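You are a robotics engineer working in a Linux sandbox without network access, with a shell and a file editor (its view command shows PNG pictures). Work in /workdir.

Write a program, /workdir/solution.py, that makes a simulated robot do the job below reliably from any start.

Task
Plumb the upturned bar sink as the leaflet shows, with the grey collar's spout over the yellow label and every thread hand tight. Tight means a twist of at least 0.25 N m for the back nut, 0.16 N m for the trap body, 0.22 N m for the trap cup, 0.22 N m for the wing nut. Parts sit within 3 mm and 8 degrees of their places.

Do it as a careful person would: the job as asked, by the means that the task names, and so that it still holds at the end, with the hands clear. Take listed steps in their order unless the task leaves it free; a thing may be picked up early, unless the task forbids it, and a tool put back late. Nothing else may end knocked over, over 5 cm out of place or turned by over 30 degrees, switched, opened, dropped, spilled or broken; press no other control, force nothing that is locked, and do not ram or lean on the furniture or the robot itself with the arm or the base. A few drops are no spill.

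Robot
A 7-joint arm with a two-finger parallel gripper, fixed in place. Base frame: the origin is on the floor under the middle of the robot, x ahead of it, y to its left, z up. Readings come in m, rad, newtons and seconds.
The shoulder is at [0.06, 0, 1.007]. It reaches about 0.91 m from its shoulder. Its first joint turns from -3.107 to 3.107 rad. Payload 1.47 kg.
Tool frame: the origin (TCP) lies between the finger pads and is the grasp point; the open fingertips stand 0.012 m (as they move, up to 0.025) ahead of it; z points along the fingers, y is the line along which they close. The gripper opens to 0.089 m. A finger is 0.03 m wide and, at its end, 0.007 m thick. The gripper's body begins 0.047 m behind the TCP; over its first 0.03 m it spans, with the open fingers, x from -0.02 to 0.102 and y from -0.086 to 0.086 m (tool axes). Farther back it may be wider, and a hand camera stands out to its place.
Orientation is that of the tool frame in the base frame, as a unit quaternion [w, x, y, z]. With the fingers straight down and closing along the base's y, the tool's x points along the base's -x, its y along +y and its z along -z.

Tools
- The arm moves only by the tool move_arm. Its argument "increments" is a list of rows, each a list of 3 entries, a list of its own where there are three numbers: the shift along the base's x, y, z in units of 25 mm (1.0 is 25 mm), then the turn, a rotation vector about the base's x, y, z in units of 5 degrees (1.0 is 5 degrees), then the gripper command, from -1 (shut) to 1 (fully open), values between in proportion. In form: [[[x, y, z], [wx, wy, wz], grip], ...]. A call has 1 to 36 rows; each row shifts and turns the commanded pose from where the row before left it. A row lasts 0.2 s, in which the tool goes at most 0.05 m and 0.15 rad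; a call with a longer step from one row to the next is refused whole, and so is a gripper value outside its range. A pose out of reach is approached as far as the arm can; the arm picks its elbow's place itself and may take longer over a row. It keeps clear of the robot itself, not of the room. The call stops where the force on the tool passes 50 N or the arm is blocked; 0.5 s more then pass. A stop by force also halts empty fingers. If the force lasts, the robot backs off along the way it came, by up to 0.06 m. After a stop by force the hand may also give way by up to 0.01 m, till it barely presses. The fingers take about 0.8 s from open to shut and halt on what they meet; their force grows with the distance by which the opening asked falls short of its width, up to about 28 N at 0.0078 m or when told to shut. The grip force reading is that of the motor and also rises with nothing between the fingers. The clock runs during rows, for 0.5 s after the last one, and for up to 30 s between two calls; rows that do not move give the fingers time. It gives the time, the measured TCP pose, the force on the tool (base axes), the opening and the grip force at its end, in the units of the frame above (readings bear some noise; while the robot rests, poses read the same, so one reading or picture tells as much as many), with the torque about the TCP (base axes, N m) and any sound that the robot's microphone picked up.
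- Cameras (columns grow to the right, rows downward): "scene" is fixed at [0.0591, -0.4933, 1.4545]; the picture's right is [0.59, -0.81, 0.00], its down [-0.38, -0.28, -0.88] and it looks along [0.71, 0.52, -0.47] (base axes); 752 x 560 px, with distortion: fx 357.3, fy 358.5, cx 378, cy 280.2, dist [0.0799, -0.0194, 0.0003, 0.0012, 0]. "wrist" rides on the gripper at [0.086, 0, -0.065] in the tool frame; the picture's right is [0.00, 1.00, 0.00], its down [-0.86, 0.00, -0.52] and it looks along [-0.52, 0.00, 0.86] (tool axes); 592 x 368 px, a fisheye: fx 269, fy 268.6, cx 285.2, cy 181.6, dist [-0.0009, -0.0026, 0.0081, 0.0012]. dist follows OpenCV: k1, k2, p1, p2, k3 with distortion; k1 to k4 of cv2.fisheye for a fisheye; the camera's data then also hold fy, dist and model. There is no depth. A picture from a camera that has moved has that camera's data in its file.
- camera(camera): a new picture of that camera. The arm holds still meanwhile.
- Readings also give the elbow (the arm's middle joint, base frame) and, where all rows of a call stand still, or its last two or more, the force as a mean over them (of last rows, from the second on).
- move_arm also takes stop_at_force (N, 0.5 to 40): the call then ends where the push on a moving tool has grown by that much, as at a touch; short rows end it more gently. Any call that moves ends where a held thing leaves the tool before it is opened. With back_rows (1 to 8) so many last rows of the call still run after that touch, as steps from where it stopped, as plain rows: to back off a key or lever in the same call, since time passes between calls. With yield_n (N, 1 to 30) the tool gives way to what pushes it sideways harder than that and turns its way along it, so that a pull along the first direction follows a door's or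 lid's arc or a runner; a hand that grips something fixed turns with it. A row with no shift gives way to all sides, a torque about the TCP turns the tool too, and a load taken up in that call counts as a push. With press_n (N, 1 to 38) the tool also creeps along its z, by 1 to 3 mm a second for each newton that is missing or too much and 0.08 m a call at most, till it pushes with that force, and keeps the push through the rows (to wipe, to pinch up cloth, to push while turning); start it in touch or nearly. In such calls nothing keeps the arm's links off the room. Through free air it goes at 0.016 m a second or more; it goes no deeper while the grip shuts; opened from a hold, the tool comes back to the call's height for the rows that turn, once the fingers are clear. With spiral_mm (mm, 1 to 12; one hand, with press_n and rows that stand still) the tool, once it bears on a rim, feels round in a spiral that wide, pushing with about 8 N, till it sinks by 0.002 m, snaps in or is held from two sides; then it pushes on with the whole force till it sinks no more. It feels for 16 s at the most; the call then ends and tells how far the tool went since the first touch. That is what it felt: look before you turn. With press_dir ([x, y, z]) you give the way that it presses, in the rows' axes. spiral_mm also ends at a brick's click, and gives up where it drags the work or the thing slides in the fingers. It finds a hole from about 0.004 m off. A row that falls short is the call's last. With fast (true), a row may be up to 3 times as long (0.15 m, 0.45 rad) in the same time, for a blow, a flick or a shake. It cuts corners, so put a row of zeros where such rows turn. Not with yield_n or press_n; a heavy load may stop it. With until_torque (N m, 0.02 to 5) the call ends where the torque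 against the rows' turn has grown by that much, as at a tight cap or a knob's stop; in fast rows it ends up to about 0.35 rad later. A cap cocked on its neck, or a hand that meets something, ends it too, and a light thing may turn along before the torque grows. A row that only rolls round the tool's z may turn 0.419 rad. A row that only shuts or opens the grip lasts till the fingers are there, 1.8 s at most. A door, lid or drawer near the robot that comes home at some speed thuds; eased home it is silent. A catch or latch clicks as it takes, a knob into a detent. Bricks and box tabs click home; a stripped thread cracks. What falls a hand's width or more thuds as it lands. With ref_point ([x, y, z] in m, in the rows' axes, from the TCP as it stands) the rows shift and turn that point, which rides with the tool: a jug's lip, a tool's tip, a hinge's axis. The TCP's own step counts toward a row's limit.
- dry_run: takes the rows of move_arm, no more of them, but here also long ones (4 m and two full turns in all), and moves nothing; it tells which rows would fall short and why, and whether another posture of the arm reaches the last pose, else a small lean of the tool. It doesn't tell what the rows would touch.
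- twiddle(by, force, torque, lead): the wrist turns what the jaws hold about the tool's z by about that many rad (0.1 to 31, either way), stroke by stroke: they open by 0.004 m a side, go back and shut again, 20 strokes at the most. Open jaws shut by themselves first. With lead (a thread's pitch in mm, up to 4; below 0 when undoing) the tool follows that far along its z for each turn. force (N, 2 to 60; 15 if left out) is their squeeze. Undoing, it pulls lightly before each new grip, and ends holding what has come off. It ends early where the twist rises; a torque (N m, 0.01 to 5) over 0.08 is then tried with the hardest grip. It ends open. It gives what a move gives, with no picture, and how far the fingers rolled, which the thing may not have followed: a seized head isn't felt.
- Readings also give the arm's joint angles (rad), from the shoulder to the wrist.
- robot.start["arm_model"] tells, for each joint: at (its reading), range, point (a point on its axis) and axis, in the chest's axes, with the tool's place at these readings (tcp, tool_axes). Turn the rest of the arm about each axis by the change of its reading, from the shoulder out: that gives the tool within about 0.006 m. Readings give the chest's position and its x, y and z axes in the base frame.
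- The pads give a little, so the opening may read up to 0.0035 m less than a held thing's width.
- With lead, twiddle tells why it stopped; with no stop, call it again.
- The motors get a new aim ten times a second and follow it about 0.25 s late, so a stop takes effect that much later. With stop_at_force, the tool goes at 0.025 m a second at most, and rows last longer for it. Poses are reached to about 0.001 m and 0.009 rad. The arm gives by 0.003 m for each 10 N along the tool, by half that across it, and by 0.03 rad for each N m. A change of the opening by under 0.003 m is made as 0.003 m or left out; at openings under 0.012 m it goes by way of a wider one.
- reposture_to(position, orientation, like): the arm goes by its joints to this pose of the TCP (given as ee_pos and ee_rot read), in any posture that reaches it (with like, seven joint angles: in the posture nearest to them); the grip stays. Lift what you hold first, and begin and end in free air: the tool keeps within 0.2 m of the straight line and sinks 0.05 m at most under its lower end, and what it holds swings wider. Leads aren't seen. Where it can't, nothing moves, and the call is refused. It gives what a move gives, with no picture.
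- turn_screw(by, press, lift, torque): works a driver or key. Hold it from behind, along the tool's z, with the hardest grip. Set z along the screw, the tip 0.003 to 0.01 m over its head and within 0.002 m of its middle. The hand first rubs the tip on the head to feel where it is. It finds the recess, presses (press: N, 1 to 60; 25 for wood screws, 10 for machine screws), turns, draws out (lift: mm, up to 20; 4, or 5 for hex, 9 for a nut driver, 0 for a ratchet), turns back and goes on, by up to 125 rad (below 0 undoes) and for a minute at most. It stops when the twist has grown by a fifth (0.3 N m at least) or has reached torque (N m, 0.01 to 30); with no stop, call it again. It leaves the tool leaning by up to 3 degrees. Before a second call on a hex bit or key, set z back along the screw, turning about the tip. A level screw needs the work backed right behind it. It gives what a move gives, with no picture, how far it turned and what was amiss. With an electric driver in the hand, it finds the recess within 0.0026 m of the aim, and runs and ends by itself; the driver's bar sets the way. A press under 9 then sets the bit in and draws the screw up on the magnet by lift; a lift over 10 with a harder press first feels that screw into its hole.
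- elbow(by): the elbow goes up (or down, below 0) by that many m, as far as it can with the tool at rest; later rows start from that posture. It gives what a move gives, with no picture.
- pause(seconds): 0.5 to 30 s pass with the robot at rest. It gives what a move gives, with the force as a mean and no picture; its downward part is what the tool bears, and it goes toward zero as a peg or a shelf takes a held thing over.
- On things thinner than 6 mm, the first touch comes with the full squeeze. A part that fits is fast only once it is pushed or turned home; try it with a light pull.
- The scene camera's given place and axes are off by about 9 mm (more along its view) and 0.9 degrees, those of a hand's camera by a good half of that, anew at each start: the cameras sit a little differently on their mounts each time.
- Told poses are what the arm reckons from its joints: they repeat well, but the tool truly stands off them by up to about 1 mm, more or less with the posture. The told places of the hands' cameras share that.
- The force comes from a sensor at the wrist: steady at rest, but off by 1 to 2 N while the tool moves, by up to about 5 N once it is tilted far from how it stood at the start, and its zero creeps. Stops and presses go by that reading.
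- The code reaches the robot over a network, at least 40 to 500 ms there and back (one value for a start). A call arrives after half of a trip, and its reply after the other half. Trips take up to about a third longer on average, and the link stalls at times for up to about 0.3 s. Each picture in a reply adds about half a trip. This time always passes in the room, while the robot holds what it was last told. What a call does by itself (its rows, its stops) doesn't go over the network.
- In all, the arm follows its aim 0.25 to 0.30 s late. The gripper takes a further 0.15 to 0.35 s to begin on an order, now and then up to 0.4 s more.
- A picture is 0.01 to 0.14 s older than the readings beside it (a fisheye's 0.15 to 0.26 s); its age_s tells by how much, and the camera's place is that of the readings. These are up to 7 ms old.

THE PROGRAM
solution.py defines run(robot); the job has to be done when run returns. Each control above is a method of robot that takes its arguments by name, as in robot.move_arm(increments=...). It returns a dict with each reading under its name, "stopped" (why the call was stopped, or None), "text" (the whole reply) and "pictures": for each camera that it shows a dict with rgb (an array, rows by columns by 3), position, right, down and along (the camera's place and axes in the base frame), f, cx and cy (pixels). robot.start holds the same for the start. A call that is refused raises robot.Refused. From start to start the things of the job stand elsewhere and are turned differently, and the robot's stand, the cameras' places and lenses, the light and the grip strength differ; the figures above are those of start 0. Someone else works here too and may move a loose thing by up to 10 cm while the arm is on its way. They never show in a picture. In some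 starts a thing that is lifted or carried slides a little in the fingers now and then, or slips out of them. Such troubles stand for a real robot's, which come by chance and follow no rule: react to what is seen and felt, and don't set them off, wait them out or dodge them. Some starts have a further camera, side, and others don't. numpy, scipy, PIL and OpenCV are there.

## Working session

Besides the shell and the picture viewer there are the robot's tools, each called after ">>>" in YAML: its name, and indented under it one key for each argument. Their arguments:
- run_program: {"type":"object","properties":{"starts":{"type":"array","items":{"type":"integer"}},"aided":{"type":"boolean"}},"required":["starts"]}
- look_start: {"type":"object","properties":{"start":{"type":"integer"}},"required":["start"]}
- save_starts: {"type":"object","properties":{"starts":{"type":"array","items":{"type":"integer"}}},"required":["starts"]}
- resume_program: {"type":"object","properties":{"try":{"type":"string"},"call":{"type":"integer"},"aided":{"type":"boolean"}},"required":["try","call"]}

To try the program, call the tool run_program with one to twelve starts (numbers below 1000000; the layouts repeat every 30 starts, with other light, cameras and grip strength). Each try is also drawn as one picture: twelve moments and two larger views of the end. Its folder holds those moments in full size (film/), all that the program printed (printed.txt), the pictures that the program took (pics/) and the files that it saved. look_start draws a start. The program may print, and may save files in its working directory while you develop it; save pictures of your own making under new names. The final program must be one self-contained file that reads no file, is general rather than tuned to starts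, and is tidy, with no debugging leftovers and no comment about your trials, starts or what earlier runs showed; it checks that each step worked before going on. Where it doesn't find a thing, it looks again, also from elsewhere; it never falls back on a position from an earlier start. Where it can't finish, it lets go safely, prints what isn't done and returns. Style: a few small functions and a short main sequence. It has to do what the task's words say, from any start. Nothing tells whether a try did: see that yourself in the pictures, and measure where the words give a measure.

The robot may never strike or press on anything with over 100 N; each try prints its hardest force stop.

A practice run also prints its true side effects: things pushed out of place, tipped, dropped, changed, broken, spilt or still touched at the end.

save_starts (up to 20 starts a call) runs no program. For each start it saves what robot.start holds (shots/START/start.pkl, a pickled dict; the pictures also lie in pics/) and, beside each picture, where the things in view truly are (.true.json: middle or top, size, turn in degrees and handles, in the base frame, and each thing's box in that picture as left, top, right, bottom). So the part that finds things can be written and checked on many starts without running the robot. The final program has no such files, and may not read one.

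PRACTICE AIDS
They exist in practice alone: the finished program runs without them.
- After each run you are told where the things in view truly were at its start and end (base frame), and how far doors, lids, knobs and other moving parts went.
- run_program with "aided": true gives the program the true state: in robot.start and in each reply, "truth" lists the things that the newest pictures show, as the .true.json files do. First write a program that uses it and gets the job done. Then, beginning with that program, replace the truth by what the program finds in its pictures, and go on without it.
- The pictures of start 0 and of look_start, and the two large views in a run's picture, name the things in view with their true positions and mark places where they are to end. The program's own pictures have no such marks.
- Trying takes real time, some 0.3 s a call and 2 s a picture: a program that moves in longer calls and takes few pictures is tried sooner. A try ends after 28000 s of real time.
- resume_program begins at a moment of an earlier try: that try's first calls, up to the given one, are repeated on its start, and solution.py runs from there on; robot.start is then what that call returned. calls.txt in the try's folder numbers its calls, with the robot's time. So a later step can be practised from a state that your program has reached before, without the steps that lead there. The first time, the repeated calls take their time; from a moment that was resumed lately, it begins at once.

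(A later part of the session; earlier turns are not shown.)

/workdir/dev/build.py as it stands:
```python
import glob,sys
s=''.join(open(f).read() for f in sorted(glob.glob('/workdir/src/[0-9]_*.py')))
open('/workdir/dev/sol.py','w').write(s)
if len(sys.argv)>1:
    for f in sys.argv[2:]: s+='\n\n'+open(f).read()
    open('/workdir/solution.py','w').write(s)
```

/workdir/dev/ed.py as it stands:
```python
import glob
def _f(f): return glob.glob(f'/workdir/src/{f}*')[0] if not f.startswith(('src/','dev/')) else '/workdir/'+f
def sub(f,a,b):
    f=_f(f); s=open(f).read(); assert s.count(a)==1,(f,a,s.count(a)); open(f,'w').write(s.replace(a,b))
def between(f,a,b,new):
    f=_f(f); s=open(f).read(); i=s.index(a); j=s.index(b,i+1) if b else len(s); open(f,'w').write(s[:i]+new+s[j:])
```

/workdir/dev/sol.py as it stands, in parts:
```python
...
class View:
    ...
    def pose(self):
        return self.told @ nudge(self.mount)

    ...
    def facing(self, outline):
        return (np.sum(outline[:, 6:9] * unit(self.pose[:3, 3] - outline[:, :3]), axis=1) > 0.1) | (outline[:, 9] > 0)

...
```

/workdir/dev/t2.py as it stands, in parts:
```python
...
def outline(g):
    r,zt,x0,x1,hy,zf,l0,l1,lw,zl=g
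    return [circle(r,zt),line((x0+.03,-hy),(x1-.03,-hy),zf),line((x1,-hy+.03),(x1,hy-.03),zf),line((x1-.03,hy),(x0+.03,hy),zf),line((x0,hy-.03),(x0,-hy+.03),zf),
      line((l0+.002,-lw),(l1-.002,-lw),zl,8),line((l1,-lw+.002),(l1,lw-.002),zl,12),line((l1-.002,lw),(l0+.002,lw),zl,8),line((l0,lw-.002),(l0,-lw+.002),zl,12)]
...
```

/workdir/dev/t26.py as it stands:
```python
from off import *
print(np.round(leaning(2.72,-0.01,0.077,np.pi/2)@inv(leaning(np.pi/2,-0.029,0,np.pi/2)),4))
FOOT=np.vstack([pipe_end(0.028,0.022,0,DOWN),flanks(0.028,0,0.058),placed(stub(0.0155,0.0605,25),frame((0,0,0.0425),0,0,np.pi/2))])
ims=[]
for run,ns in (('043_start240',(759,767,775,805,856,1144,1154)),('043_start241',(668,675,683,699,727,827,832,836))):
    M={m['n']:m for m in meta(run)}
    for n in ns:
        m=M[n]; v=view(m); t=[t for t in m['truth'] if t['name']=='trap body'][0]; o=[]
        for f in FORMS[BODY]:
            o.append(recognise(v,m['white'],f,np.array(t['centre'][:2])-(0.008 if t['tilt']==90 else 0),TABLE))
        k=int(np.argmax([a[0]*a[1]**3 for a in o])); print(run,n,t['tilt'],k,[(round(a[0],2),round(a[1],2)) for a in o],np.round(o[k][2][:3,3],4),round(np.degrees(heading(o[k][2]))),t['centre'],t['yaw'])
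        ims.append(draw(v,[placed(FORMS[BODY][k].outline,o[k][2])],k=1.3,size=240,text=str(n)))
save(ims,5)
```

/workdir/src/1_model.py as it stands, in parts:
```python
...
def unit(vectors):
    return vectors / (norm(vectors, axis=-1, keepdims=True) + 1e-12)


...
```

View /tmp/a.png

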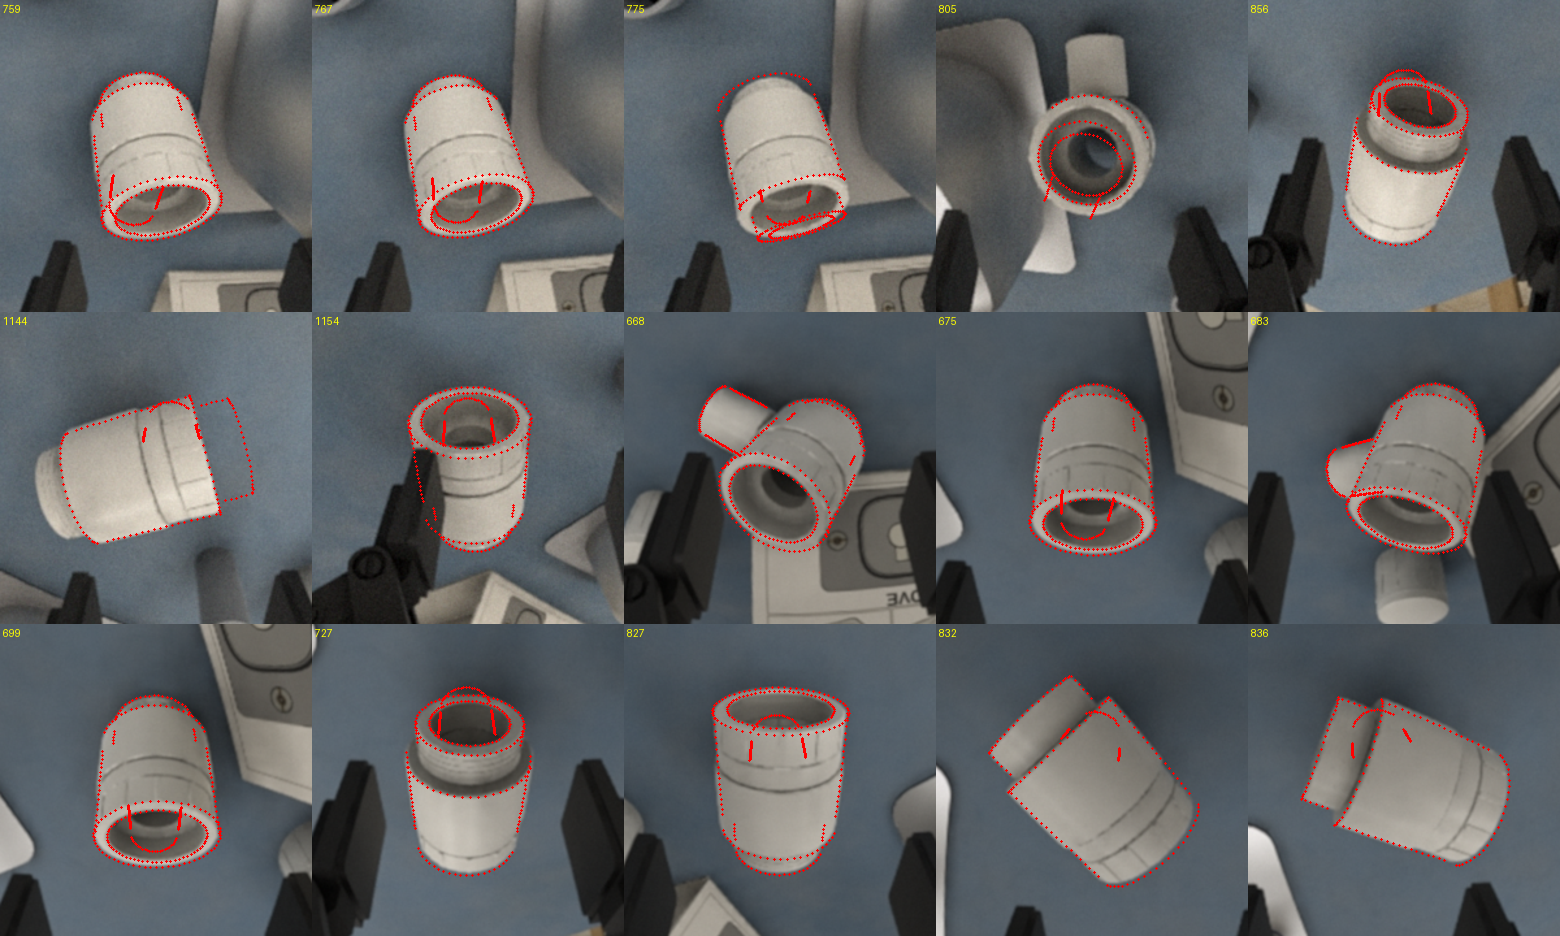

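```bash
cd /workdir/dev; cat > p.py <<'E'
from ed import *
between('2_',"    def facing(self, outline):","    def rays(",'''    def facing(self, outline):
        """Which points of an outline are turned to the lens and not hidden behind one of its rods."""
        rays, rods = self.rays(outline)[0], outline[outline[:, 9] > 0][::2]
        middles = rods[:, :3] - self.pose[:3, 3]
        depth = np.sum(middles * rods[:, 3:6], axis=1) / (rays @ rods[:, 3:6].T + 1e-12)
        hidden = (abs(depth - 0.49) < 0.49) & (norm(depth[..., None] * rays[:, None] - middles, axis=-1) < 0.9 * rods[:, 9])
        return ((np.sum(outline[:, 6:9] * unit(rays), axis=1) < -0.1) | (outline[:, 9] > 0)) & ~hidden.any(1)

''')
E
python3 p.py; python3 build.py; time python3 t26.py | sed 's/np.float64//g; s/[()]//g'
```

```text
[[ 0.4092  0.      0.9124  0.0019]
 [ 0.      1.      0.      0.    ]
 [-0.9124  0.      0.4092  0.0505]
 [ 0.      0.      0.      1.    ]]
043_start240 759 156 4 [0.51, 0.27, 0.5, 0.29, 0.51, 0.33, 0.52, 0.34, 0.42, 0.52, 0.42, 0.29, 0.5, 0.24] [ 0.7021 -0.0857  0.74  ] 177 [0.711, -0.086, 0.777] 87.0
043_start240 767 156 4 [0.51, 0.3, 0.49, 0.27, 0.5, 0.32, 0.51, 0.37, 0.37, 0.48, 0.38, 0.26, 0.48, 0.28] [ 0.7014 -0.085   0.74  ] 177 [0.711, -0.086, 0.777] 87.0
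043_start240 775 156 4 [0.51, 0.24, 0.49, 0.25, 0.51, 0.28, 0.51, 0.27, 0.37, 0.41, 0.38, 0.23, 0.48, 0.29] [ 0.7013 -0.0862  0.74  ] 177 [0.711, -0.086, 0.777] 87.0
043_start240 805 156 1 [0.39, 0.22, 0.37, 0.36, 0.37, 0.29, 0.31, 0.33, 0.29, 0.24, 0.29, 0.29, 0.33, 0.19] [ 0.7044 -0.0842  0.74  ] -119 [0.711, -0.086, 0.777] 87.0
043_start240 856 90 6 [0.41, 0.24, 0.32, 0.32, 0.38, 0.3, 0.35, 0.28, 0.34, 0.28, 0.34, 0.24, 0.61, 0.57] [ 0.6875 -0.2077  0.8005] 42 [0.694, -0.202, 0.784] -48.0
043_start240 1144 90 6 [0.48, 0.36, 0.47, 0.24, 0.48, 0.31, 0.54, 0.26, 0.43, 0.24, 0.43, 0.21, 0.58, 0.6] [ 0.6876 -0.2083  0.8005] 44 [0.694, -0.202, 0.784] -48.0
043_start240 1154 90 6 [0.35, 0.27, 0.37, 0.34, 0.39, 0.22, 0.42, 0.24, 0.36, 0.2, 0.36, 0.22, 0.52, 0.43] [ 0.6881 -0.2062  0.8005] 43 [0.694, -0.202, 0.784] -48.0
043_start241 668 156 4 [0.45, 0.24, 0.4, 0.21, 0.46, 0.25, 0.46, 0.27, 0.27, 0.43, 0.28, 0.23, 0.51, 0.2] [0.6974 0.1297 0.74  ] 65 [0.694, 0.121, 0.777] -24.0
043_start241 675 156 4 [0.55, 0.19, 0.55, 0.23, 0.54, 0.27, 0.55, 0.29, 0.5, 0.46, 0.51, 0.17, 0.59, 0.21] [0.6973 0.1293 0.74  ] 66 [0.694, 0.121, 0.777] -24.0
043_start241 683 156 4 [0.51, 0.35, 0.43, 0.31, 0.55, 0.32, 0.47, 0.28, 0.28, 0.56, 0.3, 0.23, 0.53, 0.21] [0.6976 0.1295 0.74  ] 65 [0.694, 0.121, 0.777] -24.0
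043_start241 699 156 4 [0.55, 0.24, 0.56, 0.25, 0.54, 0.27, 0.56, 0.27, 0.51, 0.43, 0.52, 0.22, 0.62, 0.25] [0.6973 0.1293 0.74  ] 66 [0.694, 0.121, 0.777] -24.0
043_start241 727 90 6 [0.38, 0.27, 0.3, 0.26, 0.39, 0.28, 0.33, 0.27, 0.42, 0.19, 0.41, 0.21, 0.64, 0.46] [6.302e-01 3.000e-04 8.005e-01] 60 [0.634, 0.007, 0.784] -30.0
043_start241 827 90 6 [0.46, 0.25, 0.38, 0.2, 0.44, 0.23, 0.44, 0.21, 0.43, 0.17, 0.43, 0.12, 0.64, 0.38] [0.6294 0.0009 0.8005] 61 [0.634, 0.007, 0.784] -30.0
043_start241 832 90 6 [0.49, 0.25, 0.41, 0.14, 0.5, 0.23, 0.49, 0.17, 0.45, 0.21, 0.45, 0.22, 0.64, 0.48] [ 6.307e-01 -3.000e-04  8.005e-01] 61 [0.634, 0.007, 0.784] -30.0
043_start241 836 90 6 [0.48, 0.29, 0.4, 0.13, 0.48, 0.27, 0.48, 0.27, 0.44, 0.15, 0.44, 0.16, 0.62, 0.44] [6.296e-01 8.000e-04 8.005e-01] 60 [0.634, 0.007, 0.784] -30.0
real	2m9.083s
user	2m2.628s
sys	0m14.238s
```

View /tmp/a.png

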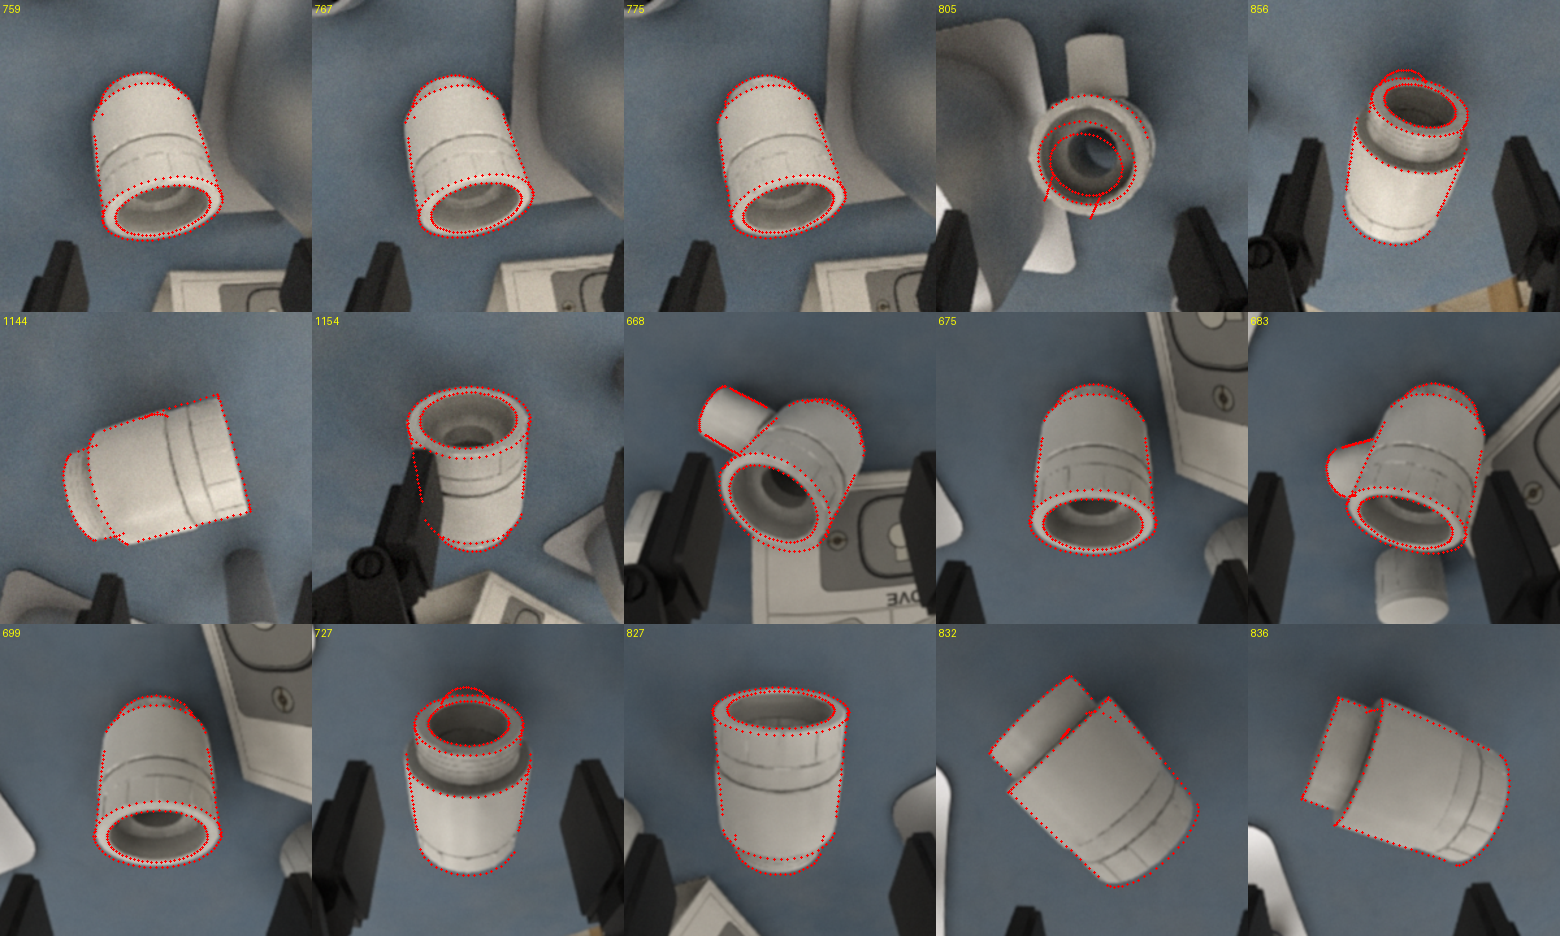

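```bash
cd /workdir; wc src/*; cat src/1_* src/2_*
```

```text
  329  1993 15721 src/1_model.py
  176  1194  9424 src/2_sight.py
  183  1209  9832 src/3_arm.py
  209  1499 11977 src/4_bench.py
  266  1714 12969 src/5_pick.py
  322  1728 13938 src/6_fit.py
 1485  9337 73861 total
"""Plumb an upturned bar sink as its leaflet shows, by the wrist camera and by touch.

Poses are 4 x 4 matrices in the base frame; lengths are in m, angles in rad.
"""
from dataclasses import dataclass
from itertools import product

import cv2
import numpy as np
from numpy.linalg import inv, norm
from scipy.optimize import least_squares
from scipy.spatial import ConvexHull
from scipy.spatial.transform import Rotation


class Trouble(Exception):
    """A step did not work."""


# ---------------------------------------------------------------- geometry

def frame(pos, yaw=0.0, pitch=0.0, roll=0.0):
    pose = np.eye(4)
    pose[:3, :3] = Rotation.from_euler("ZYX", [yaw, pitch, roll]).as_matrix()
    pose[:len(pos), 3] = pos
    return pose


def hand(pos, yaw, tilt=0.0, roll=0.0):
    """A tool pose: fingers down, the camera on the side of yaw, leaning back by tilt."""
    return frame(pos, yaw, -tilt, np.pi + roll)


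def leaning(lean, x, z=0.0, spin=0.0):
    """The frame of a thing that has its foot at x and z, is spun about its axis and leans towards x."""
    return frame((x, 0, z), 0, lean) @ frame((), spin)


def nudge(change):
    """The pose made of a shift and a rotation vector."""
    pose = frame(change[:3])
    pose[:3, :3] = Rotation.from_rotvec(change[3:]).as_matrix()
    return pose


def between(start, end):
    """The shift and the rotation vector that lead from one pose to another."""
    return np.r_[(end - start)[:3, 3], Rotation.from_matrix(end[:3, :3] @ start[:3, :3].T).as_rotvec()]


def raised(pose, by):
    return frame((0, 0, by)) @ pose


def carry(pose, points):
    return np.asarray(points) @ pose[:3, :3].T + pose[:3, 3]


def unit(vectors):
    return vectors / (norm(vectors, axis=-1, keepdims=True) + 1e-12)


def wrap(angle):
    return (angle + np.pi) % (2 * np.pi) - np.pi


def heading(pose):
    return np.arctan2(pose[1, 0], pose[0, 0])


def slant_of(pose):
    return np.arcsin(min(norm(pose[2, :2]), 1))


def grid(centre, reach, cell, z=0.0):
    steps = np.arange(-round(reach / cell), round(reach / cell) + 1) * cell
    x, y = np.meshgrid(steps + centre[0], steps + centre[1])
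    return np.dstack([x, y, np.full_like(x, z)])


def outside(boxes, points):
    """Distance in plan from rounded boxes, each (x, y, half length, half width, rounding)."""
    gaps = []
    for x, y, half_x, half_y, rounding in boxes:
        beyond = abs(points[..., :2] - (x, y)) - (half_x, half_y)
        gaps.append(norm(np.maximum(beyond, 0), axis=-1) + np.minimum(beyond.max(-1), 0) - rounding)
    return np.min(gaps, axis=0)


def disc(radius):
    return [(0, 0, 0, 0, radius)]


# An outline has one row for each point of an edge: the point, its tangent, the side that it is seen from
# and, where the point lies on the axis of a rod, the rod's radius.

UP, DOWN, OUT, IN = (0, 1), (0, -1), (1, 0), (-1, 0)


def circle(radius, z, side=UP):
    """A level circle that is seen from one side."""
    angles = np.linspace(0, 2 * np.pi, 60, endpoint=False)
    out = np.c_[np.cos(angles), np.sin(angles), 0 * angles]
    return np.hstack([radius * out + (0, 0, z), np.cross((0, 0, 1), out), side[0] * out + (0, 0, side[1]), 0 * out[:, :1]])


def line(start, end, z, count):
    start, end = np.r_[start, z], np.r_[end, z]
    return np.hstack([np.linspace(start, end, count), np.tile([*unit(end - start), 0, 0, 1, 0], (count, 1))])


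def rod(start, end, radius, count):
    axis = unit(np.subtract(end, start))
    return np.array([[*point, *(side * axis), 0, 0, 0, radius] for point in np.linspace(start, end, count) for side in (1, -1)])


def rectangle(x0, x1, half, z, corner, count):
    return np.vstack([line((x0 + corner, y), (x1 - corner, y), z, count) for y in (-half, half)]
                     + [line((x, corner - half), (x, half - corner), z, count) for x in (x0, x1)])


def ring(radius, bore, height):
    """The edges of a flat ring, as its rounded corners show them."""
    return np.vstack([circle(radius, height), circle(bore, height - 0.0004), circle(radius, 0.0003, OUT), circle(bore, 0.0005, IN)])


def flanks(radius, foot, top):
    return rod((0, 0, foot + 0.002), (0, 0, top - 0.002), radius, round((top - foot) / 0.003))


def pipe_end(radius, bore, z, side):
    return np.vstack([circle(radius, z, OUT), circle(radius, z, side), circle(bore, z, side)])


def stub(radius, end, count):
    """A pipe that sticks out of a round part."""
    return np.vstack([rod((0, 0, 0.034), (0, 0, end - 0.002), radius, count), circle(radius, end, OUT)])


def placed(outline, pose):
    rot = pose[:3, :3].T
    return np.hstack([carry(pose, outline[:, :3]), outline[:, 3:6] @ rot, outline[:, 6:9] @ rot, outline[:, 9:]])


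# ---------------------------------------------------------------- the things of the job

TABLE = 0.74
FLANGE = 0.743
RAILS = 0.756

# Brightness, red over blue and green over both, as logarithms against the table's colour: middle and spread.
COLOURS = {
    "table": ((0, 0, 0), (9, 0.12, 9)),
    "blue": ((0, -0.7, 0), (9, 0.3, 9)),
    "red": ((0, 1.15, -0.27), (9, 0.5, 0.14)),
    "brass": ((0, 1.35, 0.34), (9, 0.85, 0.24)),
    "yellow": ((0.2, 1.35, 0.44), (0.5, 0.5, 0.16)),
    "wood": ((0, 0.78, 0.06), (9, 0.25, 0.06)),
    "white": ((0.4, 0.3, 0), (0.7, 0.13, 0.08)),
    "steel": ((0.2, 0.27, 0), (9, 0.13, 0.08)),
    "grey": ((-0.2, 0.19, 0), (0.7, 0.09, 0.08)),
    "black": ((-0.9, 0.35, 0), (0.45, 0.3, 0.1)),
}


@dataclass(eq=False)
class Shape:
    """How a thing looks and what room it takes, in its own frame."""
    name: str
    colour: str
    boxes: list                 # its plan
    height: float
    levels: tuple = (0,)        # heights at which the plan is looked for
    bore: float = 0.0
    period: float = 0.0         # the turn after which it looks the same, 0 if round
    outline: np.ndarray = None
    origin: float = 0.0         # height of its frame over what it lies on

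    @property
    def radius(self):
        return max(np.hypot(abs(x) + half_x, abs(y) + half_y) + rounding for x, y, half_x, half_y, rounding in self.boxes)

    def yaws(self, step):
        return np.arange(0, self.period, step) if self.period else [0]


@dataclass(eq=False)
class Part(Shape):
    """A shape that is picked up."""
    width: float = 0.0          # between the fingers
    tips: float = 0.0           # height of the fingertips in its frame
    grip_x: float = 0.0
    sides: tuple = (0,)         # 0: it is taken across its width; 1 or -1: by its wall on that side
    along: bool = False         # the fingers have to lie along its x
    spare_grips: tuple = ()     # for a tight spot, each as grip_x, the hand's turn against its x, and width
    becomes: Shape = None       # if it is not upright: what it is once the hand has tipped it
    laid: np.ndarray = None     # the frame of that in this one
    tilt: float = 0.0           # of the hand that takes it for that
    crown: np.ndarray = None    # its round top edges, if it hides the mouth that it goes on

    @property
    def soft(self):
        return 0 not in self.sides


@dataclass
class Step:
    """Where a part goes. Heights are those of the part's foot."""
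    part: Part
    post: float                 # place of the stud or the tail along the sink's x
    mouth: np.ndarray           # outline of what it goes over or into
    rim: float                  # height of that mouth
    rests: float                # where it stops when lowered
    seat: float                 # where it ends
    yaw: float = None           # its turn against the sink, if that matters
    turn: float = 0.0           # length of its thread
    twist: float = 0.0          # torque to tighten it to
    push: float = None          # opening of the fingers that push it home


def rubber(name, colour, bore, height):
    return Part(name, colour, disc(0.029), height, (height,), bore, outline=ring(0.029, bore, height - 0.0007),
                width=0.058, tips=0.001, sides=(1, -1))


LABEL_EDGE = rectangle(-0.069, -0.047, 0.02, 0.1002, 0.002, 10)
FLANGE_EDGE = rectangle(-0.1147, 0.1847, 0.1147, 0.0027, 0.03, 30)
TAIL_EDGE = circle(0.01775, 0.156)
NECK_EDGE = np.vstack([circle(0.0227, 0.074), circle(0.0168, 0.074)])
BODY_EDGE = np.vstack([NECK_EDGE, circle(0.0285, 0.058, OUT), rod((0, -0.036, 0.0425), (0, -0.058, 0.0425), 0.0155, 12)])
TUBE_EDGE = np.vstack([circle(0.0159, 0.075), circle(0.01275, 0.075)])
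CUP_EDGE = circle(0.0283, 0.052)

SINK = Shape("sink", "steel", [(0.035, 0, 0.135, 0.1, 0.015)], 0.004, (0.003,), period=2 * np.pi,
             outline=np.vstack([TAIL_EDGE, LABEL_EDGE, FLANGE_EDGE]))
LABEL = Shape("label", "yellow", [(-0.058, 0, 0.011, 0.02, 0)], 0.1, (0.1,))
BOWL = Shape("bowl", "steel", [(0, 0, 0.047, 0.047, 0.05)], 0.1)
REST = Shape("seal rest", "wood", [(0, 0, 0.075, 0.075, 0)], 0.004, (0.008,), period=np.pi / 2)
REST_RAILS = [(0, y, 0.07, 0.003, 0) for y in (-0.05, -0.026, 0.026, 0.05)]
LEAFLET = Shape("leaflet", "white", [(0, 0, 0.21, 0.011, 0)], 0.03, (0.01,), period=np.pi)

WASHER = Part("blue washer", "blue", disc(0.021), 0.004, (0.004,), 0.0045, outline=ring(0.0208, 0.0045, 0.0034),
              width=0.042, tips=-0.002)
DISC = Part("clamp disc", "steel", disc(0.022), 0.009, (0.001, 0.009), outline=ring(0.0216, 0.0053, 0.0089),
            width=0.044, tips=0.002)
WING_NUT = Part("wing nut", "brass", disc(0.009) + [(0, 0, 0.02, 0.002, 0)], 0.02, (0.005, 0.015), period=np.pi,
                outline=np.vstack([ring(0.0085, 0.0049, 0.011)] + [line((0.013 * x, y), (0.019 * x, y), 0.018, 6)
                                                                   for x in (-1, 1) for y in (-0.002, 0.002)]),
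                width=0.018, tips=0.004, along=True)
GASKETS = [rubber(f"{which} black gasket", "black", 0.022, 0.005) for which in ("lower", "upper")]
COLLAR = Part("overflow collar", "grey", disc(0.028) + [(0.04, 0, 0.016, 0.0085, 0)], 0.018, (0.002, 0.016), 0.022,
              period=2 * np.pi, width=0.056, tips=0.004, sides=(0, 1, -1),
              outline=np.vstack([ring(0.028, 0.0218, 0.017), placed(stub(0.0085, 0.056, 15), leaning(np.pi / 2, 0, 0.009))]))
NUT = Part("back nut", "white", disc(0.028), 0.012, (0.001, 0.012), 0.0215, outline=ring(0.028, 0.0218, 0.0109),
           width=0.056, tips=0.0025)
BODY = Part("trap body", "white", disc(0.028) + [(0, -0.04, 0.015, 0.0205, 0)], 0.074, (0.03, 0.055),
            period=2 * np.pi, outline=BODY_EDGE, width=0.0453, tips=0.061, crown=NECK_EDGE)
SEAL = rubber("red seal", "red", 0.0235, 0.004)
TUBE = Part("dip tube", "grey", disc(0.016), 0.075, (0.002, 0.04, 0.075),
            outline=np.vstack([TUBE_EDGE, circle(0.0159, 0, OUT)]), width=0.0318, tips=0.055, crown=TUBE_EDGE)
CUP = Part("trap cup", "white", disc(0.029), 0.057, (0.002, 0.052), width=0.057, tips=0.035,
           outline=np.vstack([CUP_EDGE, circle(0.0283, 0, OUT)]), crown=CUP_EDGE)


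def fallen(part, edges, lie, boxes, height, **rest):
    """A part as it lies when it is not upright; unless laid says otherwise, the hand tips it the whole way back."""
    usual = dict(period=2 * np.pi, along=True, width=part.width, becomes=part, laid=lie)
    return Part(part.name, part.colour, boxes, height, outline=placed(edges, lie), **usual | rest)


def lying_body(spin, origin=0.028):
    """The body on its side, with its spout spun by so much from straight down."""
    spout = [(0.0135, 0.045 * np.sign(spin), 0.015, 0.0155, 0)] * bool(spin)
    return fallen(BODY, WHOLE_BODY, leaning(np.pi / 2, -0.029, 0, np.pi / 2 + spin),
                  [(0, 0, 0.029, 0.028, 0), (0.037, 0, 0.008, 0.0225, 0)] + spout, 0.029,
                  origin=origin, tips=-0.011, grip_x=0.047, spare_grips=((-0.022, 0, 0.057), (0.008, np.pi / 2, 0.074)))


WHOLE_BODY = np.vstack([pipe_end(0.0227, 0.0168, 0.074, UP), flanks(0.0227, 0.06, 0.074), circle(0.0283, 0.058, OUT),
                        flanks(0.028, 0, 0.058), pipe_end(0.028, 0.022, 0, DOWN),
                        placed(stub(0.0155, 0.0605, 25), frame((0, 0, 0.0425), 0, 0, np.pi / 2))])
WHOLE_CUP = np.vstack([circle(0.025, 0.057, OUT), flanks(0.0285, 0, 0.051), pipe_end(0.0285, 0.023, 0, DOWN)])
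WHOLE_TUBE = np.vstack([pipe_end(0.0159, 0.01275, 0.075, UP), flanks(0.0159, 0, 0.075), pipe_end(0.0159, 0.01275, 0, DOWN)])
WHOLE_WING_NUT = np.vstack([pipe_end(0.0085, 0.0049, 0, DOWN)]
                           + [placed(rectangle(*span, 0.008, 0.001, 0.001, 15), frame((0, 0, 0.0116), 0, 0, -np.pi / 2))
                              for span in ((-0.0196, -0.0077), (0.0077, 0.0196))])

LYING_BODY, STILTED_BODY = lying_body(-1.36), lying_body(0, 0.0605)
PROPPED_BODY = fallen(BODY, WHOLE_BODY, leaning(0.68, -0.028, 0.018, np.pi / 2), [(0, 0, 0.036, 0.022, 0.006)], 0.073,
                      levels=(0.033, 0.053), width=0.057, tips=0.042)
UPTURNED_BODY = fallen(BODY, WHOLE_BODY, leaning(2.72, -0.01, 0.077, np.pi / 2), disc(0.029), 0.08, levels=(0.045, 0.075),
                       width=0.057, tips=0.051, becomes=STILTED_BODY, laid=leaning(1.15, 0.002, 0.0505))
HEADSTANDING_BODY = fallen(BODY, WHOLE_BODY, leaning(np.pi, 0, 0.074), disc(0.029), 0.074, levels=(0.045, 0.074), width=0.057,
                           tips=0.053, spare_grips=((0, np.pi / 2, 0.057),), becomes=LYING_BODY, laid=leaning(1.3, 0, 0.045))
LYING_CUP = fallen(CUP, WHOLE_CUP, leaning(np.pi / 2, -0.026), [(0, 0, 0.026, 0.0285, 0), (0.028, 0, 0.003, 0.025, 0)], 0.029,
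                   origin=0.0285, tips=-0.011, grip_x=0.024, spare_grips=((-0.02, 0, 0.057), (0.0025, np.pi / 2, 0.057)),
                   laid=leaning(1.38, -0.026))
UPTURNED_CUP = fallen(CUP, WHOLE_CUP, leaning(np.pi, 0, 0.057), disc(0.029), 0.057, levels=(0.057,), bore=0.02, period=0,
                      along=False, tips=0.031, becomes=LYING_CUP, laid=leaning(1.3, 0, 0.03))
LYING_TUBE = fallen(TUBE, WHOLE_TUBE, leaning(np.pi / 2, -0.0375), [(0, 0, 0.0375, 0.016, 0)], 0.016, period=np.pi,
                    origin=0.016, tips=-0.009, grip_x=0.033, spare_grips=((0, 0, 0.0318), (0, np.pi / 2, 0.075)))
LYING_WING_NUT = fallen(WING_NUT, WHOLE_WING_NUT, leaning(2.23, -0.0075, 0.014, np.pi / 2),
                        [(-0.0045, 0, 0.007, 0.009, 0), (0.003, 0, 0.006, 0.02, 0)], 0.022, levels=(0.009,),
                        width=0.04, tips=0.002, tilt=-0.35, laid=leaning(1.63, -0.0075, 0.014, np.pi / 2))

# The ways in which a part may lie about, the usual one first.
FORMS = {part: [part] for part in (WASHER, SEAL, *GASKETS, DISC, NUT, COLLAR)} | {
    CUP: [CUP, LYING_CUP, UPTURNED_CUP],
    BODY: [LYING_BODY, BODY, lying_body(1.36), PROPPED_BODY, UPTURNED_BODY, HEADSTANDING_BODY, STILTED_BODY],
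    WING_NUT: [WING_NUT, LYING_WING_NUT], TUBE: [TUBE, LYING_TUBE]}

STUD = 0.145
ON_TAIL = dict(post=0, mouth=TAIL_EDGE, rim=0.896)
ON_STUD = dict(post=STUD, mouth=FLANGE_EDGE, rim=0.774)
ON_NECK = dict(post=0, mouth=placed(NECK_EDGE, frame((0, 0, 0.142))), rim=0.956)
STEPS = [
    Step(WASHER, **ON_STUD, rests=0.747, seat=0.744, push=0.022),
    Step(DISC, **ON_STUD, rests=0.748, seat=0.748, push=0.022),
    Step(WING_NUT, **ON_STUD, rests=0.7645, seat=0.757, turn=40.0, twist=0.32),
    Step(GASKETS[0], **ON_TAIL, rests=0.896, seat=0.840, push=0.048),
    Step(COLLAR, **ON_TAIL, rests=0.845, seat=0.845, yaw=np.pi),
    Step(GASKETS[1], **ON_TAIL, rests=0.896, seat=0.863, push=0.048),
    Step(NUT, **ON_TAIL, rests=0.875, seat=0.868, turn=18.5, twist=0.36),
    Step(BODY, **ON_TAIL, rests=0.889, seat=0.882, yaw=3.22, turn=18.5, twist=0.26),
    Step(SEAL, **ON_NECK, rests=0.956, seat=0.940, push=0.051),
    Step(TUBE, **ON_NECK, rests=0.9065, seat=0.9065, push=0.02),
    Step(CUP, 0, placed(TUBE_EDGE, frame((0, 0, 0.1665))), 0.9815, rests=0.9535, seat=0.944, turn=18.5, twist=0.32),
]


# ---------------------------------------------------------------- sight

PLAN, SPACE, SLANT, YAW, MOUNT = [0, 1], [0, 1, 2], [3, 4], [5], [6, 7, 8, 9, 10, 11]      # what a fit may change


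class View:
    """A wrist picture that can be read at any point of the room."""

    def __init__(self, picture, mount):
        self.picture, self.mount = picture, mount
        self.told = frame(picture["position"])
        self.told[:3, :3] = Rotation.from_matrix(np.transpose([picture[k] for k in ("right", "down", "along")])).as_matrix()
        self.rgb = cv2.GaussianBlur(np.asarray(picture["rgb"], np.float32), (0, 0), 0.6)
        red, green, blue = np.log(self.rgb + 4).transpose(2, 0, 1)
        self.tones = np.dstack([(red + green + blue) / 3, red - blue, green - (red + blue) / 2])
        self.tones[self.fingers()] = np.nan

    @property
    def pose(self):
        return self.told @ nudge(self.mount)

    def fingers(self):
        """The broad dark patches that reach from the picture's lower edge up to the fingertips."""
        grey = self.rgb.mean(2)
        dark = cv2.morphologyEx(np.uint8(grey < 0.45 * np.median(grey)), cv2.MORPH_OPEN, np.ones((9, 9), np.uint8))
        dark[:int(self.picture["cy"]) + 20] = 0
        patches = cv2.connectedComponents(dark)[1]
        return cv2.dilate(np.uint8(np.isin(patches, patches[-12:]) & (patches > 0)), np.ones((5, 5), np.uint8)) > 0

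    def sample(self, image, points):
        seen, lens = carry(inv(self.pose), points), self.picture
        radius = np.hypot(seen[..., 0], seen[..., 1]) + 1e-9
        angle = np.arctan2(radius, seen[..., 2])
        scale = angle * np.polyval([*lens["dist"][::-1], 1.0], angle ** 2) / radius
        columns = np.float32(lens["f"] * scale * seen[..., 0] + lens["cx"])
        rows = np.float32(lens["fy"] * scale * seen[..., 1] + lens["cy"])
        return cv2.remap(image, columns, rows, cv2.INTER_LINEAR, borderValue=(np.nan,) * 3)

    def facing(self, outline):
        """Which points of an outline are turned to the lens and not hidden behind one of its rods."""
        rays, rods = self.rays(outline)[0], outline[outline[:, 9] > 0][::2]
        middles = rods[:, :3] - self.pose[:3, 3]
        depth = np.sum(middles * rods[:, 3:6], axis=1) / (rays @ rods[:, 3:6].T + 1e-12)
        hidden = (abs(depth - 0.49) < 0.49) & (norm(depth[..., None] * rays[:, None] - middles, axis=-1) < 0.9 * rods[:, 9])
        return ((np.sum(outline[:, 6:9] * unit(rays), axis=1) < -0.1) | (outline[:, 9] > 0)) & ~hidden.any(1)

    def rays(self, outline):
        """The ray from the lens to each point of an outline, and the direction across the edge there."""
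        rays = outline[:, :3] - self.pose[:3, 3]
        across = unit(np.cross(outline[:, 3:6], rays))
        return rays + across * outline[:, 9:], across

    def contrast(self, outline, shifts, pixels=0.8):
        """How much the colour changes within some pixels across each point of an outline, for each of some shifts."""
        rays, across = self.rays(outline)
        points = self.pose[:3, 3] + rays[:, None] + shifts
        step = pixels * (across * norm(rays, axis=1, keepdims=True) / self.picture["f"])[:, None]
        return np.nan_to_num(norm(self.sample(self.rgb, points + step) - self.sample(self.rgb, points - step), axis=-1))

    def edges(self, outline, reach):
        """The sharpest edge near each point: the plane through it and the lens, and whether there is one."""
        rays, across = self.rays(outline)
        shifts = across[:, None] * np.linspace(-reach, reach, 41)[:, None]
        contrast = self.contrast(outline, shifts)
        best = contrast.argmax(1)
        planes = unit(np.cross(outline[:, 3:6], rays + shifts[np.arange(len(best)), best])) @ self.pose[:3, :3]
        return planes, (best > 0) & (best < 40) & (contrast.max(1) > 8) & self.facing(outline)


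def refine(views, outline, pose, free, reaches):
    """Pull an outline onto the edges in some views. Free are entries of the pose's change (0 to 5) and of the
    camera's mount (6 to 11). Gives the pose and the share of the outline that lies on an edge."""
    mount = views[0].mount
    for reach in reaches:
        found = [view.edges(placed(outline, pose), reach) for view in views]

        def misses(values):
            change = np.zeros(12)
            change[free] = values
            points = carry(pose @ nudge(change[:6]), outline[:, :3])
            pixels = []
            for view, (planes, ok) in zip(views, found):
                seen = carry(inv(view.pose @ nudge(change[6:])), points)
                pixels.append((view.picture["f"] * (np.sum(planes * seen, 1) + outline[:, 9]) / norm(seen, axis=1))[ok])
            return np.concatenate([*pixels, 30 * values])

        best = least_squares(misses, np.zeros(len(free)), loss="cauchy", f_scale=max(0.4, 200 * reach), x_scale=0.001)
        change = np.zeros(12)
        change[free] = best.x
        pose = pose @ nudge(change[:6])
        mount += change[6:]
    in_sight = sum(np.sum(view.facing(placed(outline, pose))) for view in views)
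    return pose, np.sum(abs(best.fun[:-len(free)]) < 0.8) / max(in_sight, 1)


def sweep(view, outline, pose, reach, turns, cell=0.001, pixels=0.8):
    """Of the poses within reach and turned by one of some turns, the one that lays an outline on the most contrast."""
    shifts = grid((0, 0), reach, cell).reshape(-1, 3)
    best = (-1, pose)
    for turn in turns:
        turned = pose @ frame((), turn)
        seen = placed(outline, turned)
        facing = view.facing(seen)
        if facing.any():
            support = np.sqrt(np.minimum(view.contrast(seen[facing], shifts, pixels), 60)).mean(0)
            best = max(best, (support.max(), frame(shifts[support.argmax()]) @ turned), key=lambda option: option[0])
    return best[1]


def trace(view, outline, pose, reach, turns=(0,)):
    """Find an outline within reach of where it should be, and turned by about one of some turns."""
    return refine([view], outline, sweep(view, outline, pose, reach, turns), PLAN + YAW * (len(turns) > 1), (0.0013, 0.001, 0.001))


def table_tone(views):
    """The colour of the table: the bluest large surface in front of the robot."""
    points = grid((0.6, 0.15), 0.3, 0.005, TABLE)
    tones = np.vstack([view.sample(view.tones, points).reshape(-1, 3) for view in views])
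    tones = tones[np.isfinite(tones[:, 0])]
    return np.median(tones[tones[:, 1] < np.percentile(tones[:, 1], 40)], axis=0)


def likeness(views, white_point, colour, points):
    """How much points look like a colour, 0 to 1, with most trust in the views from straight above."""
    middle, spread = COLOURS[colour]
    total, weights = 0.0, 0.02
    for view in views:
        like = np.exp(-np.sum(((view.sample(view.tones, points) - white_point - middle) / spread) ** 2, axis=-1) ** 2)
        weight = np.isfinite(like) * unit(view.pose[:3, 3] - points)[..., 2] ** 4
        total, weights = total + weight * np.nan_to_num(like), weights + weight
    return total / weights


def matches(views, white_point, shape, points, yaws):
    """For each yaw and each point of a grid: how much more of its colour lies within the shape than round it."""
    cell = points[0, 1, 0] - points[0, 0, 0]
    band = max(0.007, 3 * cell)
    seen = np.mean([likeness(views, white_point, shape.colour, points + (0, 0, z)) for z in shape.levels], axis=0)
    near = grid((0, 0), shape.radius + band, cell)
    scores = []
    for yaw in yaws:
        gap = outside(shape.boxes, carry(frame((), -yaw), near))
        if shape.bore:
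            gap = np.maximum(gap, shape.bore - norm(near, axis=-1))
        face = np.clip(0.5 - gap / cell, 0, 1)
        rim = np.clip(0.5 - (gap - band) / cell, 0, 1) - face
        scores.append(cv2.filter2D(seen, -1, face / face.sum() - rim / rim.sum(), borderType=cv2.BORDER_CONSTANT))
    return np.array(scores)


def best_match(scores, points, yaws):
    yaw, *cell = np.unravel_index(scores.argmax(), scores.shape)
    return scores.max(), frame(points[tuple(cell)], yaws[yaw])


def trace_askew(view, outline, pose):
    """Find the outline of a flat part that leans on something, whichever way."""
    starts = [pose @ frame((), way) @ leaning(0.4, 0, 0, -way) for way in np.arange(0, 6.2, np.pi / 4)]
    return max((refine([view], outline, sweep(view, outline, start, 0.014, [0], 0.002, 2.5), SPACE + SLANT,
                       (0.004, 0.003, 0.002, 0.0013, 0.001)) for start in starts), key=lambda option: option[1])


def recognise(view, white_point, form, place, ground):
    """Fit a form near a place, by its colour and then by its edges. Gives how well each fits, and the pose."""
    points, yaws = grid(place, 0.04 + form.radius, 0.002, ground + form.origin), form.yaws(0.1)
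    near = norm(points[..., :2] - place, axis=-1) < 0.025
    score, pose = best_match(matches([view], white_point, form, points, yaws) * near, points, yaws)
    if form.height > 0.025 or form.becomes:
        pose = sweep(view, form.outline, pose, 0.024, yaws, 0.002, 2.5)
    level, share = trace(view, form.outline, pose, 0.007, np.arange(-0.15, 0.16, 0.03) if form.period else [0])
    if share < 0.55 and form.height < 0.02 and not form.becomes:
        askew, fit = trace_askew(view, form.outline, raised(pose, 0.008 * (ground < RAILS)))
        if fit > share + 0.15:
            return score, fit, askew
    return score, share, level
```

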